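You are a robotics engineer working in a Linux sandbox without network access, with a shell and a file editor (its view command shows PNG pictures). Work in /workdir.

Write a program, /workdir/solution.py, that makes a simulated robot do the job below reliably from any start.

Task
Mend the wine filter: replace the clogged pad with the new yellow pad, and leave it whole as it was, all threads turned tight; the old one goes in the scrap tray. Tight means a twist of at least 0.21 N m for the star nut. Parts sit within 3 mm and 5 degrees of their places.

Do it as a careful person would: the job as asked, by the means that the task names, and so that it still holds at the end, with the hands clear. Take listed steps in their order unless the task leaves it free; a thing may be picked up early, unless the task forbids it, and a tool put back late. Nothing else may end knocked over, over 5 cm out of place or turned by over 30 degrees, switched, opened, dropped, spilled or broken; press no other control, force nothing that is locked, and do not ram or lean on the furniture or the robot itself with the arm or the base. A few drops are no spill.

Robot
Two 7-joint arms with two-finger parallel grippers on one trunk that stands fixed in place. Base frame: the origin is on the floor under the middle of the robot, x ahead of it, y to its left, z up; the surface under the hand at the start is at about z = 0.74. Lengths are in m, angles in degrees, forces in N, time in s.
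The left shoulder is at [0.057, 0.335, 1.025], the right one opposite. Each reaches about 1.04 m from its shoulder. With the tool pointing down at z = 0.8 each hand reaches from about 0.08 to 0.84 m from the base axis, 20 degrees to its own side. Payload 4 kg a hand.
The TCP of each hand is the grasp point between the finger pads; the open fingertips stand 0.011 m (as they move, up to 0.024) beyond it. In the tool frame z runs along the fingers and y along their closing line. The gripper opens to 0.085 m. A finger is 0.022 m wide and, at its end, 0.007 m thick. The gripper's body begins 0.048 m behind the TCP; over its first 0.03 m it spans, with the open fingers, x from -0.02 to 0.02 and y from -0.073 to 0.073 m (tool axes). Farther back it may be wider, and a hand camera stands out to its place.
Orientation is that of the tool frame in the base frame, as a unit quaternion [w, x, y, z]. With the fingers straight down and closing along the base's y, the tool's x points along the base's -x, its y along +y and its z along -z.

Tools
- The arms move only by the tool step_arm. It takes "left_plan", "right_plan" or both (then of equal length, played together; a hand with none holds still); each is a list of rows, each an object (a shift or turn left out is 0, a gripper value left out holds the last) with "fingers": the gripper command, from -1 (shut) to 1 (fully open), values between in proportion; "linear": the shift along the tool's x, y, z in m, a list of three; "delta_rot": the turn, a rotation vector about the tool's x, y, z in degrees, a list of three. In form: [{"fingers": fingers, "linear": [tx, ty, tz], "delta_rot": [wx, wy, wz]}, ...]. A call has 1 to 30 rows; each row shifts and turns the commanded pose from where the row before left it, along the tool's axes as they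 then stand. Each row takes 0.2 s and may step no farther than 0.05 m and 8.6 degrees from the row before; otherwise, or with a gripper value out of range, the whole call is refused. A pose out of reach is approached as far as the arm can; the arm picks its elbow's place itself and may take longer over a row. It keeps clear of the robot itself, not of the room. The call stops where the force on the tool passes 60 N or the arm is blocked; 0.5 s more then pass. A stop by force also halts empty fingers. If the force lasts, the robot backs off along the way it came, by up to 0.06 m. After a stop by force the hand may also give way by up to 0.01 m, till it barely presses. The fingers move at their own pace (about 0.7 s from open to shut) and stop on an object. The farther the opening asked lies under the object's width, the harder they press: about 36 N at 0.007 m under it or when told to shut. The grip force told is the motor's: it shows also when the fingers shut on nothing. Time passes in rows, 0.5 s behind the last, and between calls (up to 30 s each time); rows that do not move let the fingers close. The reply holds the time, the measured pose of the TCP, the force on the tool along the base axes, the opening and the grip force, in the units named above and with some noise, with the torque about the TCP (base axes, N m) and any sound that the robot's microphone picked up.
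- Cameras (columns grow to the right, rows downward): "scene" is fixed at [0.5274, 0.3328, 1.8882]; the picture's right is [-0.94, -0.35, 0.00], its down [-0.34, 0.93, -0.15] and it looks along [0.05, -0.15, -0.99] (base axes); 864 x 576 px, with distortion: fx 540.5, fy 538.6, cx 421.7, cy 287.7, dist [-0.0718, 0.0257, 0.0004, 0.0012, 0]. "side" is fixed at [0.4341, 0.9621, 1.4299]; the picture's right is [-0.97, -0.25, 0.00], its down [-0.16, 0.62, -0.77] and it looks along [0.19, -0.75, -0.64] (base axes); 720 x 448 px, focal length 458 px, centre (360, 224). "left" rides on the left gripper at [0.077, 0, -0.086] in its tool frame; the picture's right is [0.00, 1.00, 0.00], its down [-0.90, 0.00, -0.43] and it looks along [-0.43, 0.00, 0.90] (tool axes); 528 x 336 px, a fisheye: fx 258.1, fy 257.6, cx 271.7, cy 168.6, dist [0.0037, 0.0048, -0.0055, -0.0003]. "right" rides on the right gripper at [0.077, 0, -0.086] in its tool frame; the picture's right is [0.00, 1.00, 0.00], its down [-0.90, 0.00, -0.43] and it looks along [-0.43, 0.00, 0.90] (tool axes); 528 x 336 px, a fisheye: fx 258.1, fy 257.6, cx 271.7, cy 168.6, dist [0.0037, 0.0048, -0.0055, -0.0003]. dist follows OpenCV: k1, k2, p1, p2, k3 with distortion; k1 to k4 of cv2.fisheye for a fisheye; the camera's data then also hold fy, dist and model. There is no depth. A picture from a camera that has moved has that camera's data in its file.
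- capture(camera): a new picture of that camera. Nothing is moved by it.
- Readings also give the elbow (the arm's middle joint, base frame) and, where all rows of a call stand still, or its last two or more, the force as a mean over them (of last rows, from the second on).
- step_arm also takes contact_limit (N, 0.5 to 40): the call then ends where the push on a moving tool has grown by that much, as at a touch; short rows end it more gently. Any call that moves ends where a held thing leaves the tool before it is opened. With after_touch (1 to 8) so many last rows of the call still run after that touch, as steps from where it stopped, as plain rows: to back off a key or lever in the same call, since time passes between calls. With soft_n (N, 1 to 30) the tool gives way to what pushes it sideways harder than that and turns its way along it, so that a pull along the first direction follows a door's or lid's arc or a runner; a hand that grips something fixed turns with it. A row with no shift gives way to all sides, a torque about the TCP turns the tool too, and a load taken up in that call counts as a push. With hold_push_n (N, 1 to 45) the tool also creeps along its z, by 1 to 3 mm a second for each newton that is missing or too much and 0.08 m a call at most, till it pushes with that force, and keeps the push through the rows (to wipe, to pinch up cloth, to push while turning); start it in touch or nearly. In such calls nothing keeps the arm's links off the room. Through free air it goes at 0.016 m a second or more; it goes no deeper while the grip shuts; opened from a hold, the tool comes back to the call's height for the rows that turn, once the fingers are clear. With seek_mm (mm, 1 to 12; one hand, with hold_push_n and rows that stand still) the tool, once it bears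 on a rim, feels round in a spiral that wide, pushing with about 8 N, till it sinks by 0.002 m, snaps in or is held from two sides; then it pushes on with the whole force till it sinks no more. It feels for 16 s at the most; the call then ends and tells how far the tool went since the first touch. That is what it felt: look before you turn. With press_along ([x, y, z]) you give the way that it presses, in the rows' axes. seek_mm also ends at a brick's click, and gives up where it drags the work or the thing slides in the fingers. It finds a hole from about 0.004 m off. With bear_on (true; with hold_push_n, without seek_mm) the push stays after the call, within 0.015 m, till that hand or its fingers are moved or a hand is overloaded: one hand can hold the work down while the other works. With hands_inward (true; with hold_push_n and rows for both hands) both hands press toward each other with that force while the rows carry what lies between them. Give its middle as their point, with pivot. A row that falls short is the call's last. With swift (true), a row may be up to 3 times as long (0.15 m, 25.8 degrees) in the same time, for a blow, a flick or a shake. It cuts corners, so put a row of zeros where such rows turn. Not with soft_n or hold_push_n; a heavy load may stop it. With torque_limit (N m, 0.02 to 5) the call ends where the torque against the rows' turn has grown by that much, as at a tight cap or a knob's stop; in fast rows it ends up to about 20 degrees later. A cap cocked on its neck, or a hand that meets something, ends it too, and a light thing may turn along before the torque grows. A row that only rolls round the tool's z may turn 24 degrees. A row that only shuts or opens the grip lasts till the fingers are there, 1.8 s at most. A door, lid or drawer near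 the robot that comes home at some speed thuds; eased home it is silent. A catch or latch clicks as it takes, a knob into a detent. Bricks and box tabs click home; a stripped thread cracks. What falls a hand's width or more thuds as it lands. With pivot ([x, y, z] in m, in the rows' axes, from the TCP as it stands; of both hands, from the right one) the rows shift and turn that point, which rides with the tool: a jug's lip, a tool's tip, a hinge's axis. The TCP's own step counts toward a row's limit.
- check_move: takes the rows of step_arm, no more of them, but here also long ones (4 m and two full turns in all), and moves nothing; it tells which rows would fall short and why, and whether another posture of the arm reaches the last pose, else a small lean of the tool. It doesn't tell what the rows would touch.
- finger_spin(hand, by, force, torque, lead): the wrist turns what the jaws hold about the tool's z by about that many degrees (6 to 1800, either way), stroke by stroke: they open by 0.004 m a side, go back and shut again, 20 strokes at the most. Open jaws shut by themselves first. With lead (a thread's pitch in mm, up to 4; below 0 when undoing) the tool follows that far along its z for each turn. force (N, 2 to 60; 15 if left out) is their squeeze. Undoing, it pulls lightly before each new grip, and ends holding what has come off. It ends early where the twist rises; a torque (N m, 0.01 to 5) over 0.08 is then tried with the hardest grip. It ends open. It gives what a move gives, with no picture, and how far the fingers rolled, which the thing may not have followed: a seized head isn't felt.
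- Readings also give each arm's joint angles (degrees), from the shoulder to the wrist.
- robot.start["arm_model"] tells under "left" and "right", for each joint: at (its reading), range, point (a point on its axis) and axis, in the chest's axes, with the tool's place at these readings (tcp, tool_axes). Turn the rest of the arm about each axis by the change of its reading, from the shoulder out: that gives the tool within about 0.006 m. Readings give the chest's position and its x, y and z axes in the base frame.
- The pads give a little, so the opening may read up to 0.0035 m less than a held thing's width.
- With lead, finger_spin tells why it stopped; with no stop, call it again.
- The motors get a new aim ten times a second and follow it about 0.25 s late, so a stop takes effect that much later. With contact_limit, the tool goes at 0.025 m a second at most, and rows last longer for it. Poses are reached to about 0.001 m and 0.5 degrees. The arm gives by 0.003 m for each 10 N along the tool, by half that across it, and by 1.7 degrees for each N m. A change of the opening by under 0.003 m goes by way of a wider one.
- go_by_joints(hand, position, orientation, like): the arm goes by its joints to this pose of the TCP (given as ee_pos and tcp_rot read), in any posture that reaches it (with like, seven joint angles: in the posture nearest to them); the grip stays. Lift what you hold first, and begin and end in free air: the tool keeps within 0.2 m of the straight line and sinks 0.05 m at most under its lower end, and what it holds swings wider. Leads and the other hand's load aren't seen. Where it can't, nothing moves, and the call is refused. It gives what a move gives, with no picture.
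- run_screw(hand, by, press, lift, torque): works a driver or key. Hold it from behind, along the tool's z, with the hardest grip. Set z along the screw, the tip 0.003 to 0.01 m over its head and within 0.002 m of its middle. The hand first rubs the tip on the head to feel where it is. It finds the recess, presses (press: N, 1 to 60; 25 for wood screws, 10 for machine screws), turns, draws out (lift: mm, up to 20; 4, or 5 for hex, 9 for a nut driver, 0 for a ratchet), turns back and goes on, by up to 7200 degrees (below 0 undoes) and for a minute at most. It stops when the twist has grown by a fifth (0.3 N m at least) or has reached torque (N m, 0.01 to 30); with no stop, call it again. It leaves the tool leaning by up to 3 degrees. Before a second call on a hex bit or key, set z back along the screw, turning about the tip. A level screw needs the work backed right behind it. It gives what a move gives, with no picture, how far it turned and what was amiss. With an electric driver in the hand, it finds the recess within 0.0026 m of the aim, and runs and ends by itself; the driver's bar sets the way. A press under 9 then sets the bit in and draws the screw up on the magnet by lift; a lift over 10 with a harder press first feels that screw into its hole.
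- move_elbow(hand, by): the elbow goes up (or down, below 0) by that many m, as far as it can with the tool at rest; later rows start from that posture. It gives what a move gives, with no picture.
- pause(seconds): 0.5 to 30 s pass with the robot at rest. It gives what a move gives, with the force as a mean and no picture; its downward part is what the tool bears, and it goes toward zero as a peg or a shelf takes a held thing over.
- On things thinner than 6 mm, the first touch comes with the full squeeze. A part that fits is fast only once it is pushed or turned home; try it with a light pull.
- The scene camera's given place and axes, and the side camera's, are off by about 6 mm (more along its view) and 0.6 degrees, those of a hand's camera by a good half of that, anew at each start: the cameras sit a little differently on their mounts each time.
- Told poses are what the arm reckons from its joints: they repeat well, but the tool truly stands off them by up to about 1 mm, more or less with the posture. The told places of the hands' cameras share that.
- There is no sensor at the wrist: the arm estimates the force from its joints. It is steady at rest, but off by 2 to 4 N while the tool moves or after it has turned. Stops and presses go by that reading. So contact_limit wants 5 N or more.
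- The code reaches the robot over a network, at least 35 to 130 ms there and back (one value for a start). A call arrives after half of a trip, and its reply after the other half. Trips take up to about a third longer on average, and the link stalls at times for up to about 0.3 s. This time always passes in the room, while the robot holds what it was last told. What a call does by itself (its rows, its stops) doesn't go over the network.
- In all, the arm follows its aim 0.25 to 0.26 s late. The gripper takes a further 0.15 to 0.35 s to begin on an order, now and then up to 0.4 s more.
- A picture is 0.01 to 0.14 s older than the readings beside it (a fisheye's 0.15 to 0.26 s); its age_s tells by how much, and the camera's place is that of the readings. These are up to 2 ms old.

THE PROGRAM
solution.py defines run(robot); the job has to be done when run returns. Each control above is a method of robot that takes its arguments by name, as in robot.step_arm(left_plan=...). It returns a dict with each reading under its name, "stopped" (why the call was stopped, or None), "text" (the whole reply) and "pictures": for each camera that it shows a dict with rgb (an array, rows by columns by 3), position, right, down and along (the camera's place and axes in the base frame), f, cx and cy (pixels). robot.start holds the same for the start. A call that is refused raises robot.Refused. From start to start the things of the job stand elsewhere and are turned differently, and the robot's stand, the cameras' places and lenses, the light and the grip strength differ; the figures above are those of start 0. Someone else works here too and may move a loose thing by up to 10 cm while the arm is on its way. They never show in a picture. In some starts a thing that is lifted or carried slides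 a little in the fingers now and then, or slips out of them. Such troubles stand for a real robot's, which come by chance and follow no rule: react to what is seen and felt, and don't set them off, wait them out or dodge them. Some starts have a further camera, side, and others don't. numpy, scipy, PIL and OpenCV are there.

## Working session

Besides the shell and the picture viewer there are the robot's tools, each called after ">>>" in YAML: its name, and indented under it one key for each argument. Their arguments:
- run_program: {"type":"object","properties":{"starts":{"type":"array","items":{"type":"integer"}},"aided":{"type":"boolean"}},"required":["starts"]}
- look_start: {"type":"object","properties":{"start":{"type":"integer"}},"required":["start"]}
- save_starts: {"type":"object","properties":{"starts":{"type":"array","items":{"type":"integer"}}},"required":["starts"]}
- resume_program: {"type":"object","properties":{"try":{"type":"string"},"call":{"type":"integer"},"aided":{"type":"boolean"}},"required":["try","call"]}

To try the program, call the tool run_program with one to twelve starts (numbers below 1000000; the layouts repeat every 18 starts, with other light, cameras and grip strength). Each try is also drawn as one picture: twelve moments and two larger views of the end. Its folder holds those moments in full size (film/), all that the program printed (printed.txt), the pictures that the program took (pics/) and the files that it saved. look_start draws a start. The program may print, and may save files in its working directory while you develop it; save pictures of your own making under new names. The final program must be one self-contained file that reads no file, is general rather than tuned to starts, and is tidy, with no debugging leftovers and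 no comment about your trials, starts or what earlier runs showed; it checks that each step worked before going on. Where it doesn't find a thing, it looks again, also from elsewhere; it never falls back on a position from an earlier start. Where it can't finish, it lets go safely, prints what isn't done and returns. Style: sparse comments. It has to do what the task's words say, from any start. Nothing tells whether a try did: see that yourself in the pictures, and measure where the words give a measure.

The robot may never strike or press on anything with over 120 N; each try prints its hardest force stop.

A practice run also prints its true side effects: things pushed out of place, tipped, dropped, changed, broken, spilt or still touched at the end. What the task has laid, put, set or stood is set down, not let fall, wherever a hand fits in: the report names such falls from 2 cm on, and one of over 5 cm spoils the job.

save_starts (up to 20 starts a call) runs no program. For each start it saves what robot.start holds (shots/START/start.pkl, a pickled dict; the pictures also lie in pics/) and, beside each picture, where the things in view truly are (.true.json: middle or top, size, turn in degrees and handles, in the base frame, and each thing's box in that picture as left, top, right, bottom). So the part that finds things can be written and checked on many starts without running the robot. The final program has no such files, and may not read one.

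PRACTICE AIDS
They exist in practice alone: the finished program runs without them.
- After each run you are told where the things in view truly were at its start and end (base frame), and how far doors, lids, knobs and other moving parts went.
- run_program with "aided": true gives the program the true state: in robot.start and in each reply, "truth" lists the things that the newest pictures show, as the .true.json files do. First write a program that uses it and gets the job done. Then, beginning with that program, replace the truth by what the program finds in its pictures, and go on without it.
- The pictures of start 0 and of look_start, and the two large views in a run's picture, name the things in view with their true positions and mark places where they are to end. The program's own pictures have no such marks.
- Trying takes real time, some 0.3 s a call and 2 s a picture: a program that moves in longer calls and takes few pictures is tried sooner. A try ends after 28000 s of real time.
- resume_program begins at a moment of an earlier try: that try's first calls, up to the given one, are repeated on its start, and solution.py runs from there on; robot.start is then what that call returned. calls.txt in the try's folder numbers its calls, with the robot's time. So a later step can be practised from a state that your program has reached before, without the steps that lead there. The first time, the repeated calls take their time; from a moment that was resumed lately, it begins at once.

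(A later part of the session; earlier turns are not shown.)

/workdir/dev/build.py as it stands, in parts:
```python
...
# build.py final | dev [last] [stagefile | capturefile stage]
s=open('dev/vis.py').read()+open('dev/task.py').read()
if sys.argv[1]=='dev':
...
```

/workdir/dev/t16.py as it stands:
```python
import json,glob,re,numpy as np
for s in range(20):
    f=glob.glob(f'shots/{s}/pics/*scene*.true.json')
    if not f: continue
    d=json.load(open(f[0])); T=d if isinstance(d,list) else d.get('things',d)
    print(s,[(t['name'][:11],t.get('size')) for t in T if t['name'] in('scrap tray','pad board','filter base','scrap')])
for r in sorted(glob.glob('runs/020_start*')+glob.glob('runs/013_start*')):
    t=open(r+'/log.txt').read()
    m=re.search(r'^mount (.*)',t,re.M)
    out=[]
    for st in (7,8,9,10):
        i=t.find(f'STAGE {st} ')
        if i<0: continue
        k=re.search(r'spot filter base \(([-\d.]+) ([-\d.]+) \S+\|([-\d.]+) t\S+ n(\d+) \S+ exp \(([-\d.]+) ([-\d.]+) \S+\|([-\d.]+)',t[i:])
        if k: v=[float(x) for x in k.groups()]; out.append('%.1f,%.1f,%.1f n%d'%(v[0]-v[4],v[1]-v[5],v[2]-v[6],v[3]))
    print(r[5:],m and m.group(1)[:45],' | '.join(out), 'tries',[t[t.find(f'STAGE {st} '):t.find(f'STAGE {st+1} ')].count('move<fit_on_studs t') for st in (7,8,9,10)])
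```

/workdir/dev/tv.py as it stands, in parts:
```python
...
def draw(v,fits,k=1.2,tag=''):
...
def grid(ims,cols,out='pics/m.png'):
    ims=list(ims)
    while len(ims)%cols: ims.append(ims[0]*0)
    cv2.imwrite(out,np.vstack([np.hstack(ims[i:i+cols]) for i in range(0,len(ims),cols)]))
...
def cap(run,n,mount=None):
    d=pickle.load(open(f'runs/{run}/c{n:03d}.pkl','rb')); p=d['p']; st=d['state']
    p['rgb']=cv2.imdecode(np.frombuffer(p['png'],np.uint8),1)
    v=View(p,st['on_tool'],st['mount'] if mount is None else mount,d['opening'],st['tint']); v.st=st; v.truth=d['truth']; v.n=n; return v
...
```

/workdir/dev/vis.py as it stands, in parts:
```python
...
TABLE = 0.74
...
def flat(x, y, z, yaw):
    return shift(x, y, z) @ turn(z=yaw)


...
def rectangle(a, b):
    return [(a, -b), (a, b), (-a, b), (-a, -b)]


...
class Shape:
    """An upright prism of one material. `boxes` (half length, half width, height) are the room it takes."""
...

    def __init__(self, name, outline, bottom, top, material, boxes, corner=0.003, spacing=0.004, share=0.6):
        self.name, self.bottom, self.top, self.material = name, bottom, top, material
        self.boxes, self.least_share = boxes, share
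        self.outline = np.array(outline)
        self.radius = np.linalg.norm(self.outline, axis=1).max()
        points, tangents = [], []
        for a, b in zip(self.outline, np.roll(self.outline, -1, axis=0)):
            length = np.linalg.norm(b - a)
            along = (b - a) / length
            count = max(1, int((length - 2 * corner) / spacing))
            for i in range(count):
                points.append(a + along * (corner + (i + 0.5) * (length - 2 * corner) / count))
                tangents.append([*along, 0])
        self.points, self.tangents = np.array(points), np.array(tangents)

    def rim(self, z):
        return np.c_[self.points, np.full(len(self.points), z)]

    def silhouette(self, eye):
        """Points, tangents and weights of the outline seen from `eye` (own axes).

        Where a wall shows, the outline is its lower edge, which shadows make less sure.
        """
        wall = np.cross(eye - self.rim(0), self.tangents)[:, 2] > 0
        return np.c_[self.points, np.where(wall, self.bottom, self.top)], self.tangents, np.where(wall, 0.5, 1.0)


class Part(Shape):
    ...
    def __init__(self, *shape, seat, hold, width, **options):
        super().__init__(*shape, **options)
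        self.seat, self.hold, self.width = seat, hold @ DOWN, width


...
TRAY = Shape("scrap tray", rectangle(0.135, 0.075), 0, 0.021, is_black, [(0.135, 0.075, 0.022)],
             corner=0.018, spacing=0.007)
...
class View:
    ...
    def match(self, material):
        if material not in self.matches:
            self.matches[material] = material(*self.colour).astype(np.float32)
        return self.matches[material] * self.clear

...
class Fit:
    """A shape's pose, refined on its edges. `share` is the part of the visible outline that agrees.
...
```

```bash
cd /workdir && python3 dev/t16.py 2>&1 | cut -c1-220 | tail -70; grep -n "STAGE 7" -A32 runs/020_start2/log.txt | cut -c1-200
```

```text
0 [('filter base', [0.19, 0.167, 0.08]), ('scrap', [0.264, 0.144]), ('scrap tray', [0.27, 0.15, 0.022])]
1 [('filter base', [0.19, 0.167, 0.08]), ('scrap', [0.264, 0.144]), ('scrap tray', [0.27, 0.15, 0.022]), ('pad board', [0.26, 0.29, 0.022])]
2 [('filter base', [0.19, 0.167, 0.08]), ('scrap', [0.264, 0.144]), ('scrap tray', [0.27, 0.15, 0.022])]
3 [('filter base', [0.19, 0.167, 0.08]), ('scrap', [0.264, 0.144]), ('scrap tray', [0.27, 0.15, 0.022]), ('pad board', [0.26, 0.29, 0.022])]
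4 [('filter base', [0.19, 0.167, 0.08]), ('scrap', [0.264, 0.144]), ('pad board', [0.26, 0.29, 0.022]), ('scrap tray', [0.27, 0.15, 0.022])]
5 [('filter base', [0.19, 0.167, 0.08]), ('scrap', [0.264, 0.144]), ('scrap tray', [0.27, 0.15, 0.022]), ('pad board', [0.26, 0.29, 0.022])]
6 [('filter base', [0.19, 0.167, 0.08]), ('scrap', [0.264, 0.144]), ('pad board', [0.26, 0.29, 0.022]), ('scrap tray', [0.27, 0.15, 0.022])]
7 [('filter base', [0.19, 0.167, 0.08]), ('scrap', [0.264, 0.144]), ('scrap tray', [0.27, 0.15, 0.022])]
8 [('filter base', [0.19, 0.167, 0.08]), ('scrap', [0.264, 0.144]), ('scrap tray', [0.27, 0.15, 0.022]), ('pad board', [0.26, 0.29, 0.022])]
9 [('filter base', [0.19, 0.167, 0.08]), ('scrap', [0.264, 0.144]), ('scrap tray', [0.27, 0.15, 0.022])]
10 [('filter base', [0.19, 0.167, 0.08]), ('scrap', [0.264, 0.144]), ('pad board', [0.26, 0.29, 0.022]), ('scrap tray', [0.27, 0.15, 0.022])]
11 [('filter base', [0.19, 0.167, 0.08]), ('scrap', [0.264, 0.144]), ('scrap tray', [0.27, 0.15, 0.022]), ('pad board', [0.26, 0.29, 0.022])]
12 [('filter base', [0.19, 0.167, 0.08]), ('scrap', [0.264, 0.144]), ('scrap tray', [0.27, 0.15, 0.022])]
13 [('filter base', [0.19, 0.167, 0.08]), ('scrap', [0.264, 0.144]), ('scrap tray', [0.27, 0.15, 0.022]), ('pad board', [0.26, 0.29, 0.022])]
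14 [('filter base', [0.19, 0.167, 0.08]), ('scrap', [0.264, 0.144]), ('scrap tray', [0.27, 0.15, 0.022]), ('pad board', [0.26, 0.29, 0.022])]
15 [('filter base', [0.19, 0.167, 0.08]), ('scrap', [0.264, 0.144]), ('scrap tray', [0.27, 0.15, 0.022]), ('pad board', [0.26, 0.29, 0.022])]
16 [('filter base', [0.19, 0.167, 0.08]), ('scrap', [0.264, 0.144]), ('scrap tray', [0.27, 0.15, 0.022])]
17 [('filter base', [0.19, 0.167, 0.08]), ('scrap', [0.264, 0.144]), ('pad board', [0.26, 0.29, 0.022]), ('scrap tray', [0.27, 0.15, 0.022])]
013_start0 [-1.58 -0.25 -6.14  0.08  0.31 -0.21] (712.2  1.4,0.8,-0.1 n65 | 0.7,0.8,-0.1 n24 | 1.1,0.6,0.0 n19 | -0.6,-0.8,0.0 n67 tries [2, 1, 1, 1]
013_start1 [ 1.99  1.37 -2.29 -0.25  0.07 -0.03] (654.5  1.3,0.0,-0.1 n63 | 1.1,0.2,-0.1 n22 | 1.2,0.3,-0.2 n20 | -0.1,-0.1,0.2 n67 tries [1, 1, 1, 1]
013_start16 [ 2.48  1.51 -9.14 -0.34  0.24 -0.43] (609.7  1.0,0.3,-0.2 n64 | 0.6,1.1,-0.2 n22 | 0.6,0.4,-0.2 n18 | -0.4,-0.5,0.0 n67 tries [1, 1, 3, 1]
013_start3 [-3.34 -1.2  -8.78 -0.21 -0.06 -0.21] (692.9  0.5,0.0,-0.1 n66 | 0.7,0.5,-0.1 n25 | 0.9,0.1,0.2 n19 | -0.2,-0.3,0.2 n66 tries [1, 1, 1, 1]
013_start4 [-0.91 -0.84  0.93 -0.06  0.25 -0.54] (658.5   tries [0, 0, 0, 0]
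013_start5 [-0.09  3.66 -5.22 -0.07  0.08 -0.18] (656.5  1.5,0.5,-0.1 n65 | 0.7,0.8,-0.1 n22 | 0.4,0.4,0.3 n19 | 0.0,-0.3,0.2 n67 tries [5, 1, 1, 1]
013_start6 [-3.08 -0.32 -4.53 -0.3  -0.2   0.61] (671.0  0.5,0.0,-0.2 n66 | 1.4,0.4,-0.2 n25 | 1.0,-0.4,0.0 n20 | -1.1,0.2,-0.8 n58 tries [2, 1, 1, 3]
013_start7 [ 0.19  1.56 -1.54 -0.19  0.16  0.82] (595.6  -0.8,-1.1,-0.3 n64 | 0.1,-1.4,-0.1 n23 | -0.8,-1.1,-0.1 n19 | 1.0,0.0,0.2 n67 tries [1, 1, 1, 6]
013_start8 [-1.19  0.5  -6.64 -0.06  0.06 -0.18] (669.8  1.0,0.2,-0.0 n66 | 1.3,0.0,-0.1 n25 | 1.1,-0.3,0.1 n19 | 0.2,-0.5,0.1 n67 tries [1, 1, 3, 1]
013_start9 [ 3.61 -0.91 -1.36  0.07  0.22  0.18] (683.9  0.5,0.0,-0.1 n64 | 0.9,-0.1,-0.2 n23 | 0.2,-1.1,-0.0 n19 | 0.2,-0.4,0.2 n67 tries [1, 1, 1, 1]
020_start0 [-1.1  -0.4  -6.69  0.01  0.06  0.27] (712.1  1.0,0.0,-0.1 n66 | 1.4,0.1,-0.1 n25 | 0.6,0.1,-0.1 n20 | 0.0,-0.2,0.1 n66 tries [1, 5, 1, 1]
020_start10 [ 1.02  4.48 -1.72  0.08 -0.19  0.66] (706.2  0.2,-0.4,-0.2 n63 | 1.1,-0.6,-0.3 n21 | 2.1,-0.7,0.3 n21 | -0.7,0.1,0.1 n67 tries [1, 1, 1, 1]
020_start11 [ 1.09  1.85 -0.3   0.05  0.12 -0.02] (675.1   tries [0, 0, 0, 0]
020_start12 [ 1.   -0.12  0.08 -0.22  0.47  0.  ] (629.3  0.9,1.2,-0.0 n63 | 0.4,1.1,-0.0 n22 | 0.2,0.9,0.1 n19 | -0.8,0.2,-1.0 n61 tries [1, 1, 1, 1]
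020_start13 [ 0.97  0.94  3.41 -0.39 -0.02 -0.43] (628.7  1.0,0.3,-0.1 n62 | 1.2,0.3,0.1 n22 | 1.1,0.3,0.0 n20 | -0.2,-0.9,0.2 n67 tries [1, 1, 1, 1]
020_start14 [-0.46  1.27 -7.5  -0.16  0.23  0.12] (640.4  1.3,1.5,-0.1 n66 | 0.1,1.6,0.1 n25 | 1.1,1.5,0.1 n21 | 0.1,-0.6,0.0 n67 tries [1, 1, 1, 1]
020_start15 [-4.12  1.05 -3.28 -0.24  0.2  -0.7 ] (627.0  0.9,-0.1,-0.0 n64 | 1.0,0.1,-0.2 n23 | 1.2,-0.2,0.1 n20 | -0.1,-0.7,0.2 n67 tries [1, 1, 3, 6]
020_start17 [ 2.44 -2.15 -3.11 -0.17  0.2   0.03] (527.3   tries [0, 0, 0, 0]
020_start2 [-0.    2.51 -8.77  0.02 -0.02  0.7 ] (536.5  0.7,0.4,-0.1 n65 | 1.1,0.1,-0.0 n23 | 0.6,0.2,0.0 n19 | -0.8,0.3,-0.9 n62 tries [3, 1, 1, 1]
020_start4 [-0.81 -1.    0.57 -0.12  0.18 -0.34] (658.4   tries [0, 0, 0, 0]
020_start5 [ 0.01  3.49 -6.4  -0.19  0.11 -0.26] (656.5  2.3,0.5,-0.1 n65 tries [14, 0, 0, 0]
020_start7 [-0.59  1.52 -1.49 -0.16  0.49  0.29] (595.8  0.8,0.0,-0.1 n64 | 0.9,-0.1,-0.1 n23 | 0.6,-0.5,-0.1 n19 | -0.1,-0.6,0.2 n67 tries [1, 1, 1, 1]
240:STAGE 7 fit the yellow pad at call 202
241-  #203 move<travel<locate t394/763 (557.7 559.2 868.0|90.32 t0.3) j7 127 F[-0.2  0.7  1.2] T0.04 w41.9/0  
242-  #204 rest<look<locate<pick t395/765 (556.9 558.9 867.9|90.49 t0.2) j7 127 F[0.3 0.5 1.4] T0.05 w41.9/0  
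243-  #205 capture
244-    spot yellow pad (557.4 486.5 762.0|90.67 t0.0) n94 sh1.00 exp (557.4 487.0 762.0|90.63 t0.0) [([0.558, 0.487, 0.764], -89.0, 0)]
245-  #206 move<travel<take t397/769 (556.3 583.7 812.4|90.49 t0.3) j7 130 F[2.3 1.7 0.8] T0.06 w41.9/0  
246-  #207 move<settle<take t397/770 (556.2 583.4 812.5|90.49 t0.2) j7 130 F[1.9 1.7 0.6] T0.01 w41.9/0  
247-  #208 move<lower<take t399/772 (556.7 583.3 782.8|90.49 t0.2) j7 130 F[-0.4 -1.5  0.3] T-0.04 w41.9/0  
248-  #209 grip<take<pick t401/774 (556.5 583.3 782.5|90.49 t0.2) j7 130 F[-0.3 -0.9  0.1] T-0.07 w28.2/35  
249-  #210 move<take<pick t402/776 (556.4 582.9 808.1|90.49 t0.2) j7 130 F[-0.7 -0.4 -1. ] T-0.08 w28.2/35  
250-  #211 rest<look<take<pick t403/778 (556.3 583.0 807.6|90.49 t0.3) j7 130 F[-0.7 -0.1 -0.8] T-0.05 w28.2/35  
251-  #212 capture
252-    refit yellow pad [ 0.3   0.48  1.11  0.25 -0.47 -0.29] n59 sh0.97  (557.0 486.6 788.2|90.23 t0.3) [([0.558, 0.486, 0.789], -89.0, 0)]
253-  #213 move<travel<locate t407/787 (423.3 187.6 853.8|125.23 t0.8) j7 56 F[-1.1 -2.6 -1. ] T-0.16 w28.2/34  
254-  #214 rest<look<locate<bring t408/790 (423.8 188.0 853.8|125.07 t0.9) j7 56 F[-1.4 -2.8 -1.4] T-0.16 w28.2/35  
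255-  #215 capture
256-    refit yellow pad [ 0.23  0.38  0.9   0.67 -0.67 -0.16] n60 sh0.98  (479.7 108.8 835.0|124.92 t0.6) [([0.48, 0.108, 0.836], -55.0, 1)]
257-    spot filter base (537.5 174.8 740.0|124.78 t0.0) n65 sh0.94 exp (536.8 174.4 740.0|124.92 t0.0) [([0.526, 0.166, 0.78], -55.0, 0)]
258-  #216 move<travel<fit_on_studs t409/796 (482.4 253.7 851.4|124.97 t0.9) j7 66 F[-2.2 -0.5 -0.6] T-0.06 w28.2/35  
259-  #217 move<settle<fit_on_studs t410/798 (482.6 254.2 843.0|124.97 t1.0) j7 67 F[-1.8 -1.  -0.3] T-0.11 w28.2/34  
260-  #218 move<fit_on_studs t411/800 (482.9 254.1 840.9|124.97 t1.0) j7 67 F[-0.3  0.7  1.5] T-0.01 w28.2/35 stopped in row 3 (left hand): the force on the tool changed by as much as was asked; the c
261-  #219 rest<look<fit_on_studs t412/802 (482.9 254.0 840.9|124.97 t1.0) j7 67 F[-0.2  0.3  1.3] T-0.01 w28.2/35  
262-  #220 capture
263-    refit yellow pad [ 0.41  0.49  0.92  0.73 -0.51 -0.22] n61 sh1.00  (538.5 174.8 822.3|124.80 t0.5) [([0.539, 0.175, 0.824], -55.0, 1)]
264-  #221 move<fit_on_studs t414/807 (483.3 254.4 865.3|124.97 t1.0) j7 65 F[ 0.  -1.1 -0.6] T-0.09 w28.2/34  
265-  #222 move<travel<locate t415/809 (424.7 188.6 852.7|125.07 t1.2) j7 54 F[ 0.5 -0.7  0.3] T-0.03 w28.2/35  
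266-  #223 rest<look<locate<bring t416/811 (424.5 188.7 852.5|124.97 t1.1) j7 54 F[-0.1 -0.9  0. ] T-0.06 w28.2/35  
267-  #224 capture
268-    refit yellow pad [ 0.16  0.62  1.29  0.13 -0.48 -0.35] n60 sh0.98  (480.3 109.4 834.1|124.69 t0.7) [([0.481, 0.109, 0.835], -55.0, 1)]
269-    spot filter base (537.3 174.7 740.0|124.86 t0.0) n64 sh0.94 exp (537.5 174.8 740.0|124.78 t0.0) [([0.526, 0.166, 0.78], -55.0, 0)]
270-  #225 move<travel<fit_on_studs t418/816 (482.6 253.6 851.8|125.38 t0.6) j7 65 F[ 1.  -1.2 -0.5] T-0.06 w28.2/35  
271-  #226 move<settle<fit_on_studs t418/817 (482.3 254.3 842.9|125.49 t0.5) j7 66 F[ 0.2 -1.1  0.2] T0.07 w28.2/35  
272-  #227 move<fit_on_studs t420/820 (481.9 254.1 829.4|125.38 t0.5) j7 67 F[-1.  -1.3 -0.7] T-0.10 w28.2/35  
```

```bash
cd /workdir && grep -h -B1 "spot scrap tray" runs/020_start*/log.txt | grep -v "^--" | cut -c1-170 | head -120
```

```text
    spot yellow pad (582.9 491.6 762.0|93.34 t0.0) n142 sh1.00 exp False [([0.582, 0.49, 0.764], -87.0, 0)]
    spot scrap tray (625.5 -160.5 740.0|81.89 t0.0) n98 sh1.00 exp False [([0.624, -0.158, 0.751], -98.0, 0)]
    refit clogged pad [-0.39 -0.14  1.95 -0.03 -0.14  0.48] n61 sh1.00  (672.5 110.0 959.9|179.97 t0.2) [([0.672, 0.11, 0.961], 0.0, 0)]
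    spot scrap tray (624.2 -159.9 740.0|82.01 t0.0) n71 sh1.00 exp (625.5 -160.5 740.0|81.89 t0.0) [([0.624, -0.158, 0.751], -98.0, 0)]
  #208 capture
    spot scrap tray (623.6 -168.3 740.0|82.00 t0.0) n74 sh0.87 exp (624.2 -159.9 740.0|82.01 t0.0) [([0.625, -0.158, 0.751], -98.0, 0)]
    spot yellow pad (580.5 477.3 762.0|77.08 t0.0) n142 sh1.00 exp False [([0.578, 0.477, 0.764], -102.0, 0)]
    spot scrap tray (579.5 -158.8 740.0|111.06 t0.0) n82 sh0.84 exp False [([0.581, -0.154, 0.751], -69.0, 0)]
    refit clogged pad [-0.88  0.55  0.14  0.71 -0.53 -0.14] n58 sh1.00  (627.5 110.7 959.1|179.77 t1.0) [([0.627, 0.111, 0.96], 0.0, 0)]
    spot scrap tray (579.5 -157.6 740.0|110.96 t0.0) n63 sh1.00 exp (579.5 -158.8 740.0|111.06 t0.0) [([0.581, -0.154, 0.751], -69.0, 0)]
  #209 capture
    spot scrap tray (580.6 -159.3 740.0|110.94 t0.0) n79 sh1.00 exp (579.5 -157.6 740.0|110.96 t0.0) [([0.583, -0.156, 0.751], -69.0, 0)]
    spot yellow pad (519.7 471.0 762.0|89.46 t0.0) n142 sh1.00 exp False [([0.519, 0.47, 0.764], -91.0, 0)]
    spot scrap tray (533.6 -128.2 740.0|86.08 t0.0) n79 sh0.81 exp False [([0.531, -0.149, 0.751], -94.0, 0)]
    refit clogged pad [ 0.29 -0.54  1.09  0.69 -0.23  0.13] n59 sh1.00  (580.6 141.1 959.6|-179.81 t0.9) [([0.58, 0.141, 0.961], 0.0, 0)]
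    spot scrap tray (531.4 -149.6 740.0|86.08 t0.0) n64 sh1.00 exp (533.6 -128.2 740.0|86.08 t0.0) [([0.531, -0.149, 0.751], -94.0, 0)]
    refit clogged pad [ 0.3  -0.55  1.03  0.68 -0.26  0.12] n57 sh0.97  (578.4 120.4 959.6|-179.72 t0.6) [([0.578, 0.12, 0.961], 0.0, 0)]
    spot scrap tray (531.4 -149.6 740.0|86.07 t0.0) n69 sh0.99 exp (531.4 -149.6 740.0|86.08 t0.0) [([0.531, -0.149, 0.751], -94.0, 0)]
  #213 capture
    spot scrap tray (531.4 -149.6 740.0|86.09 t0.0) n63 sh0.73 exp (531.4 -149.6 740.0|86.07 t0.0) [([0.531, -0.149, 0.751], -94.0, 0)]
    refit clogged pad [ 0.31  0.18  0.19  0.8  -0.42 -0.31] n59 sh1.00  (580.8 120.1 956.9|179.82 t1.2) [([0.58, 0.12, 0.958], 0.0, 1)]
    spot scrap tray (531.6 -149.4 740.0|86.09 t0.0) n68 sh0.99 exp (531.4 -149.6 740.0|86.09 t0.0) [([0.531, -0.149, 0.751], -94.0, 0)]
  #249 capture
    spot scrap tray (531.5 -149.5 740.0|86.07 t0.0) n65 sh0.74 exp (531.6 -149.4 740.0|86.09 t0.0) [([0.531, -0.149, 0.751], -94.0, 0)]
    refit clogged pad [-0.15 -0.73  0.38  0.16 -0.44  0.21] n56 sh0.95  (579.4 122.0 958.9|-179.68 t0.8) [([0.579, 0.122, 0.96], 0.0, 0)]
    spot scrap tray (531.3 -149.2 740.0|86.09 t0.0) n71 sh1.00 exp (531.5 -149.5 740.0|86.07 t0.0) [([0.531, -0.149, 0.751], -94.0, 0)]
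  #285 capture
    spot scrap tray (531.6 -149.2 740.0|86.10 t0.0) n62 sh0.72 exp (531.3 -149.2 740.0|86.09 t0.0) [([0.531, -0.149, 0.751], -94.0, 0)]
    spot yellow pad (603.4 499.4 762.0|89.63 t0.0) n107 sh1.00 exp False [([0.602, 0.496, 0.764], -91.0, 0)]
    spot scrap tray (623.5 -142.0 740.0|77.98 t0.0) n74 sh1.00 exp False [([0.616, -0.141, 0.751], -102.0, 0)]
    refit clogged pad [ 0.46 -1.03  0.94  0.6  -0.2   0.67] n59 sh1.00  (671.4 127.4 959.2|-179.63 t0.7) [([0.67, 0.127, 0.961], 0.0, 0)]
    spot scrap tray (619.3 -143.9 740.0|78.60 t0.0) n71 sh1.00 exp (623.5 -142.0 740.0|77.98 t0.0) [([0.616, -0.141, 0.751], -102.0, 0)]
  #210 capture
    spot scrap tray (620.0 -146.0 740.0|78.43 t0.0) n90 sh1.00 exp (619.3 -143.9 740.0|78.60 t0.0) [([0.617, -0.142, 0.751], -102.0, 0)]
    spot yellow pad (593.3 450.4 762.0|92.87 t0.0) n142 sh1.00 exp False [([0.592, 0.45, 0.764], -87.0, 0)]
    spot scrap tray (609.6 -164.8 740.0|98.43 t0.0) n91 sh0.93 exp False [([0.607, -0.16, 0.751], -82.0, 0)]
    refit clogged pad [ 1.19 -0.63 -5.19  0.13 -4.36  0.18] n59 sh1.00  (656.5 103.9 952.1|-179.85 t4.6) [([0.656, 0.104, 0.953], 0.0, 4)]
    spot scrap tray (607.7 -163.7 740.0|98.28 t0.0) n61 sh0.98 exp (609.6 -164.8 740.0|98.43 t0.0) [([0.607, -0.16, 0.751], -82.0, 0)]
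  #205 capture
    spot scrap tray (609.9 -171.8 740.0|98.20 t0.0) n73 sh0.96 exp (607.7 -163.7 740.0|98.28 t0.0) [([0.608, -0.161, 0.751], -82.0, 0)]
    spot yellow pad (572.3 465.8 762.0|97.61 t0.0) n142 sh1.00 exp False [([0.572, 0.464, 0.764], -83.0, 0)]
    spot scrap tray (599.9 -163.9 740.0|101.08 t0.0) n82 sh0.84 exp False [([0.593, -0.147, 0.751], -79.0, 0)]
    refit clogged pad [ 0.52 -1.02  3.11  0.11  0.29  0.61] n59 sh1.00  (647.7 106.3 959.8|-179.30 t0.4) [([0.647, 0.106, 0.96], 0.0, 0)]
    spot scrap tray (595.3 -150.8 740.0|101.00 t0.0) n71 sh1.00 exp (599.9 -163.9 740.0|101.08 t0.0) [([0.593, -0.147, 0.751], -79.0, 0)]
  #202 capture
    spot scrap tray (597.7 -157.9 740.0|101.00 t0.0) n78 sh0.93 exp (595.3 -150.8 740.0|101.00 t0.0) [([0.594, -0.148, 0.751], -79.0, 0)]
    spot yellow pad (597.8 516.4 762.0|95.44 t0.0) n142 sh1.00 exp False [([0.598, 0.515, 0.764], -85.0, 0)]
    spot scrap tray (627.6 -76.9 740.0|81.49 t0.0) n98 sh1.00 exp False [([0.625, -0.074, 0.751], -99.0, 0)]
    refit clogged pad [-0.78 -0.26  0.39  0.22 -0.53  0.24] n59 sh0.98  (674.8 193.1 959.1|-179.64 t0.6) [([0.675, 0.193, 0.96], 0.0, 0)]
    spot scrap tray (625.8 -75.0 740.0|81.52 t0.0) n69 sh1.00 exp (627.6 -76.9 740.0|81.49 t0.0) [([0.625, -0.074, 0.751], -99.0, 0)]
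  #201 capture
    spot scrap tray (624.7 -84.1 740.0|81.51 t0.0) n74 sh0.87 exp (625.8 -75.0 740.0|81.52 t0.0) [([0.625, -0.074, 0.751], -99.0, 0)]
    spot yellow pad (536.6 457.2 762.0|83.35 t0.0) n142 sh1.00 exp False [([0.536, 0.455, 0.764], -97.0, 0)]
    spot scrap tray (559.0 -201.9 740.0|94.36 t0.0) n79 sh0.92 exp False [([0.556, -0.183, 0.751], -86.0, 0)]
    spot yellow pad (560.5 485.4 762.0|90.84 t0.0) n142 sh1.00 exp False [([0.558, 0.487, 0.764], -89.0, 0)]
    spot scrap tray (568.9 -160.5 740.0|110.38 t0.0) n98 sh1.00 exp False [([0.572, -0.155, 0.751], -69.0, 0)]
    refit clogged pad [ 0.32  0.58  0.63  0.37 -0.17 -0.4 ] n61 sh1.00  (615.4 108.7 960.1|179.71 t0.4) [([0.615, 0.109, 0.961], 0.0, 0)]
    spot scrap tray (569.7 -158.6 740.0|110.27 t0.0) n68 sh1.00 exp (568.9 -160.5 740.0|110.38 t0.0) [([0.572, -0.155, 0.751], -69.0, 0)]
  #202 capture
    spot scrap tray (569.6 -158.2 740.0|110.30 t0.0) n85 sh1.00 exp (569.7 -158.6 740.0|110.27 t0.0) [([0.572, -0.156, 0.751], -69.0, 0)]
    spot yellow pad (577.7 457.0 762.0|99.68 t0.0) n142 sh1.00 exp False [([0.575, 0.457, 0.764], -80.0, 0)]
    spot scrap tray False exp False [([0.584, -0.141, 0.751], -97.0, 0)]
  #185 capture
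    spot scrap tray False exp False [([0.585, -0.142, 0.751], -97.0, 0)]
  #188 capture
    spot scrap tray False exp False [([0.585, -0.142, 0.751], -97.0, 0)]
  #191 capture
    spot scrap tray (587.0 -155.9 740.0|83.21 t0.0) n37 sh1.00 exp False [([0.585, -0.142, 0.751], -97.0, 0)]
  #194 capture
    spot scrap tray False exp (587.0 -155.9 740.0|83.21 t0.0) [([0.585, -0.142, 0.751], -97.0, 0)]
  #197 capture
    spot scrap tray (586.8 -142.1 740.0|83.08 t0.0) n76 sh0.78 exp False [([0.585, -0.142, 0.751], -97.0, 0)]
  #200 capture
    spot scrap tray (586.3 -152.3 740.0|83.10 t0.0) n51 sh0.61 exp (586.8 -142.1 740.0|83.08 t0.0) [([0.585, -0.142, 0.751], -97.0, 0)]
    refit clogged pad [-0.59  0.23  0.5   0.38 -0.26 -0.09] n58 sh0.98  (634.8 117.5 959.2|179.66 t0.3) [([0.633, 0.118, 0.961], 0.0, 0)]
    spot scrap tray (587.7 -142.1 740.0|83.13 t0.0) n44 sh0.67 exp (586.3 -152.3 740.0|83.10 t0.0) [([0.585, -0.142, 0.751], -97.0, 0)]
  #231 capture
    spot scrap tray (589.1 -146.1 740.0|82.79 t0.0) n58 sh0.68 exp (587.7 -142.1 740.0|83.13 t0.0) [([0.587, -0.144, 0.751], -97.0, 0)]
    refit clogged pad [ 1.21 -0.35  0.2   1.17  1.76  0.27] n60 sh0.98  (636.0 124.1 960.0|-179.78 t2.2) [([0.635, 0.125, 0.962], 0.0, 2)]
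    spot scrap tray (589.4 -144.4 740.0|82.86 t0.0) n49 sh0.74 exp (589.1 -146.1 740.0|82.79 t0.0) [([0.587, -0.144, 0.751], -97.0, 0)]
  #261 capture
    spot scrap tray (588.5 -154.0 740.0|82.87 t0.0) n54 sh0.65 exp (589.4 -144.4 740.0|82.86 t0.0) [([0.587, -0.144, 0.751], -97.0, 0)]
    refit clogged pad [-0.03  0.27 -1.44  1.42  0.65 -0.05] n58 sh0.98  (636.1 115.9 957.6|-179.79 t1.4) [([0.635, 0.116, 0.959], 0.0, 1)]
    spot scrap tray (589.4 -144.3 740.0|82.67 t0.0) n51 sh0.75 exp (588.5 -154.0 740.0|82.87 t0.0) [([0.587, -0.144, 0.751], -97.0, 0)]
  #290 capture
    spot scrap tray (588.4 -154.2 740.0|82.65 t0.0) n57 sh0.68 exp (589.4 -144.3 740.0|82.67 t0.0) [([0.587, -0.144, 0.751], -97.0, 0)]
    spot yellow pad (609.2 462.3 762.0|93.39 t0.0) n130 sh1.00 exp False [([0.609, 0.46, 0.764], -87.0, 0)]
    spot scrap tray (629.6 -171.2 740.0|72.34 t0.0) n98 sh1.00 exp False [([0.625, -0.166, 0.751], -108.0, 0)]
    refit clogged pad [ 0.22  0.02  2.49  0.16 -0.17  0.24] n58 sh1.00  (677.8 98.2 960.7|-179.77 t0.3) [([0.677, 0.098, 0.961], 0.0, 0)]
    spot scrap tray (626.5 -169.2 740.0|72.49 t0.0) n76 sh1.00 exp (629.6 -171.2 740.0|72.34 t0.0) [([0.625, -0.166, 0.751], -108.0, 0)]
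  #202 capture
    spot scrap tray (627.1 -170.6 740.0|72.38 t0.0) n93 sh1.00 exp (626.5 -169.2 740.0|72.49 t0.0) [([0.625, -0.167, 0.751], -108.0, 0)]
    spot yellow pad (552.1 435.3 762.0|82.35 t0.0) n142 sh1.00 exp False [([0.55, 0.433, 0.764], -98.0, 0)]
    spot scrap tray (552.1 -188.8 740.0|93.27 t0.0) n98 sh1.00 exp False [([0.549, -0.188, 0.751], -87.0, 0)]
    refit clogged pad [ 0.08 -0.31  0.48  0.51 -0.31  0.08] n59 sh1.00  (598.5 80.3 959.8|179.83 t0.4) [([0.598, 0.081, 0.962], 0.0, 0)]
    spot scrap tray (550.6 -188.2 740.0|93.19 t0.0) n67 sh1.00 exp (552.1 -188.8 740.0|93.27 t0.0) [([0.549, -0.188, 0.751], -87.0, 0)]
  #203 capture
    spot scrap tray (551.1 -191.8 740.0|93.12 t0.0) n83 sh0.99 exp (550.6 -188.2 740.0|93.19 t0.0) [([0.55, -0.189, 0.751], -87.0, 0)]
```

```bash
cd /workdir && cat > dev/t17.py <<'E'
import sys; sys.path.insert(0,'dev')
from tv import *
ims=[]
for run,n in (('020_start0',208),('020_start11',213),('020_start13',205),('020_start4',200),('020_start4',197),('020_start4',261)):
    v=cap(run,n); t=[t for t in v.truth if t['name']=='scrap tray'][0]
    T=flat(*t['centre'][:2],TABLE,t['yaw'])
    f=Fit(TRAY,v,T,[1e-5]*6,reaches=(2,2))
    f.pose=T
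    im=draw(v,[(TRAY,f)],k=1.25,tag=run+str(n)); ims.append(im)
grid(ims,2)
E
python3 dev/t17.py
```

```text
(no output)
```

View /workdir/pics/m.png

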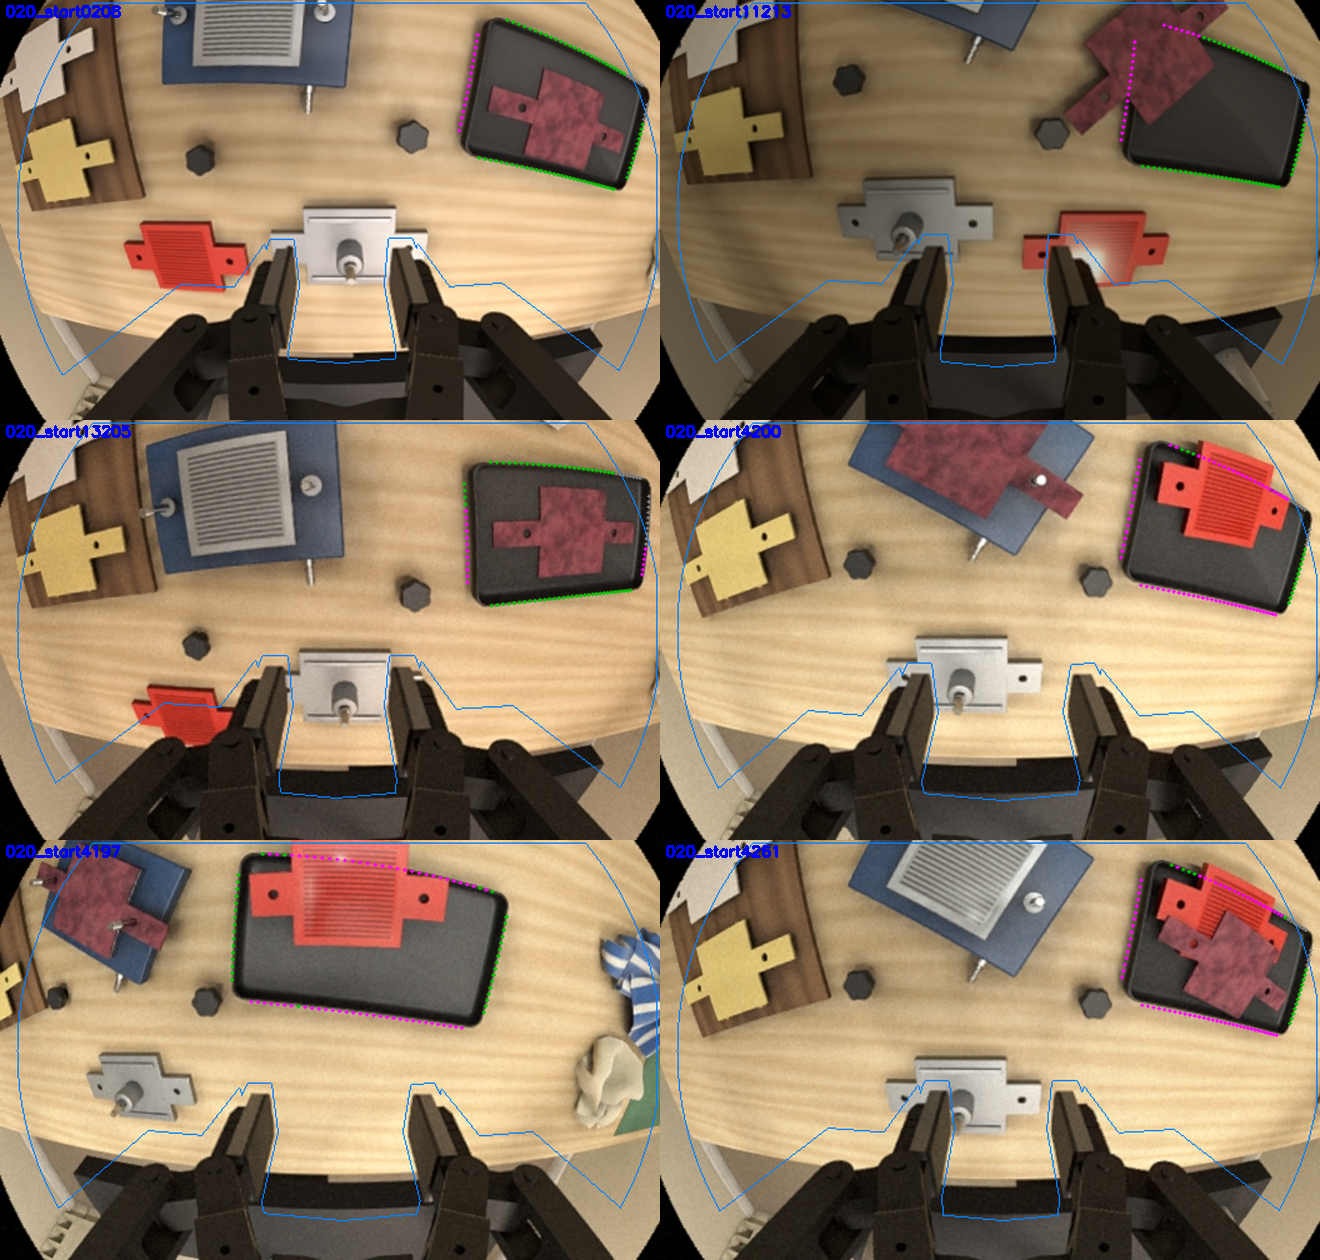

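```bash
cd /workdir && python3 - <<'E'
import re
s=open('dev/vis.py').read()
s=s.replace('''    def __init__(self, name, outline, bottom, top, material, boxes, corner=0.003, spacing=0.004, share=0.6):
        self.name, self.bottom, self.top, self.material = name, bottom, top, material
''','''    def __init__(self, name, outline, bottom, top, material, boxes, corner=0.003, spacing=0.004, share=0.6, taper=0):
        self.name, self.bottom, self.top, self.material, self.taper = name, bottom, top, material, taper
''')
s=s.replace('''        wall = np.cross(eye - self.rim(0), self.tangents)[:, 2] > 0
        return np.c_[self.points, np.where(wall, self.bottom, self.top)], self.tangents, np.where(wall, 0.5, 1.0)
''','''        outward = np.cross(self.tangents, [0, 0, 1])
        upper, lower = self.rim(self.top), self.rim(self.bottom) - self.taper * outward
        wall = np.sum((eye - upper) * (outward * self.top - [0, 0, self.taper]), axis=1) > 0
        return np.where(wall[:, None], lower, upper), self.tangents, np.where(wall, 0.5, 1.0)
''')
open('dev/vis.py','w').write(s)
E
cat > dev/t17.py <<'E'
import sys,re,glob; sys.path.insert(0,'dev')
from tv import *
V=[]
for log in sorted(glob.glob('runs/020_start*/log.txt')):
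    run=log.split('/')[1]; n=None
    for l in open(log):
        m=re.match(r'\s+#(\d+) capture',l)
        if m: n=int(m[1])
        if 'spot scrap tray' in l and n>25 and run not in('020_start4','020_start11'): V.append(cap(run,n))
print(len(V))
for a,b,top in((0.135,0.075,0.021),(0.135,0.075,0.022),(0.134,0.074,0.022),(0.134,0.074,0.021)):
  for taper in (0,0.004,0.006,0.008,0.010,0.012,0.015):
    S=Shape("scrap tray", rectangle(a,b), 0, top, is_black, [(0.135, 0.075, 0.022)],corner=0.018, spacing=0.007,taper=taper)
    R=[]
    for v in V:
        t=[t for t in v.truth if t['name']=='scrap tray'][0]; T=flat(*t['centre'][:2],TABLE,t['yaw'])
        f=Fit(S,v,T); R.append([f.share,*((f.pose-T)[:2,3]*1e3)])
    R=np.array(R); print(a,b,top,taper,R.mean(0),R[:,0].min(),np.abs(R[:,1:]).max(0))
E
python3 dev/t17.py
```

```text
18
0.135 0.075 0.021 0 [ 0.87  0.8  -5.14] 0.7849462365591398 [ 3.67 10.75]
0.135 0.075 0.021 0.004 [ 0.88  0.92 -3.7 ] 0.775 [3.32 6.6 ]
0.135 0.075 0.021 0.006 [ 0.9   0.96 -2.94] 0.7875 [3.32 4.68]
0.135 0.075 0.021 0.008 [ 0.9   0.92 -2.06] 0.7875 [3.31 3.54]
0.135 0.075 0.021 0.01 [ 0.91  0.94 -1.68] 0.7888888888888889 [3.45 3.11]
0.135 0.075 0.021 0.012 [ 0.91  0.94 -1.68] 0.7888888888888889 [3.45 3.11]
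0.135 0.075 0.021 0.015 [ 0.91  0.94 -1.68] 0.7888888888888889 [3.45 3.11]
0.135 0.075 0.022 0 [ 0.88  0.89 -3.46] 0.7634408602150538 [ 3.46 10.54]
0.135 0.075 0.022 0.004 [ 0.87  1.07 -2.39] 0.775 [3.56 6.42]
0.135 0.075 0.022 0.006 [ 0.89  1.07 -2.39] 0.7875 [3.46 4.38]
0.135 0.075 0.022 0.008 [ 0.9   1.01 -1.42] 0.7875 [3.46 2.66]
0.135 0.075 0.022 0.01 [ 0.91  1.04 -0.95] 0.7888888888888889 [3.51 2.36]
0.135 0.075 0.022 0.012 [ 0.91  1.04 -0.95] 0.7888888888888889 [3.51 2.36]
0.135 0.075 0.022 0.015 [ 0.91  1.04 -0.95] 0.7888888888888889 [3.51 2.36]
0.134 0.074 0.022 0 [ 0.88  0.79 -3.15] 0.782051282051282 [ 3.71 10.12]
0.134 0.074 0.022 0.004 [ 0.86  1.12 -3.06] 0.7848101265822784 [3.45 6.03]
0.134 0.074 0.022 0.006 [ 0.89  1.07 -2.02] 0.782051282051282 [3.46 3.99]
0.134 0.074 0.022 0.008 [ 0.91  1.01 -1.06] 0.7954545454545454 [3.45 2.47]
0.134 0.074 0.022 0.01 [ 0.91  1.04 -0.57] 0.7954545454545454 [3.5 2. ]
0.134 0.074 0.022 0.012 [ 0.91  1.04 -0.57] 0.7954545454545454 [3.5 2. ]
0.134 0.074 0.022 0.015 [ 0.91  1.04 -0.57] 0.7954545454545454 [3.5 2. ]
0.134 0.074 0.021 0 [ 0.88  0.63 -4.51] 0.7934782608695652 [ 3.36 10.26]
0.134 0.074 0.021 0.004 [ 0.88  0.93 -3.56] 0.72 [3.33 6.13]
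0.134 0.074 0.021 0.006 [ 0.89  0.81 -2.58] 0.6710526315789473 [3.32 4.21]
0.134 0.074 0.021 0.008 [ 0.89  0.76 -1.68] 0.7105263157894737 [3.32 3.2 ]
0.134 0.074 0.021 0.01 [ 0.89  0.78 -1.3 ] 0.7105263157894737 [3.44 2.87]
0.134 0.074 0.021 0.012 [ 0.89  0.78 -1.3 ] 0.7105263157894737 [3.44 2.87]
0.134 0.074 0.021 0.015 [ 0.89  0.78 -1.3 ] 0.7105263157894737 [3.44 2.87]
```

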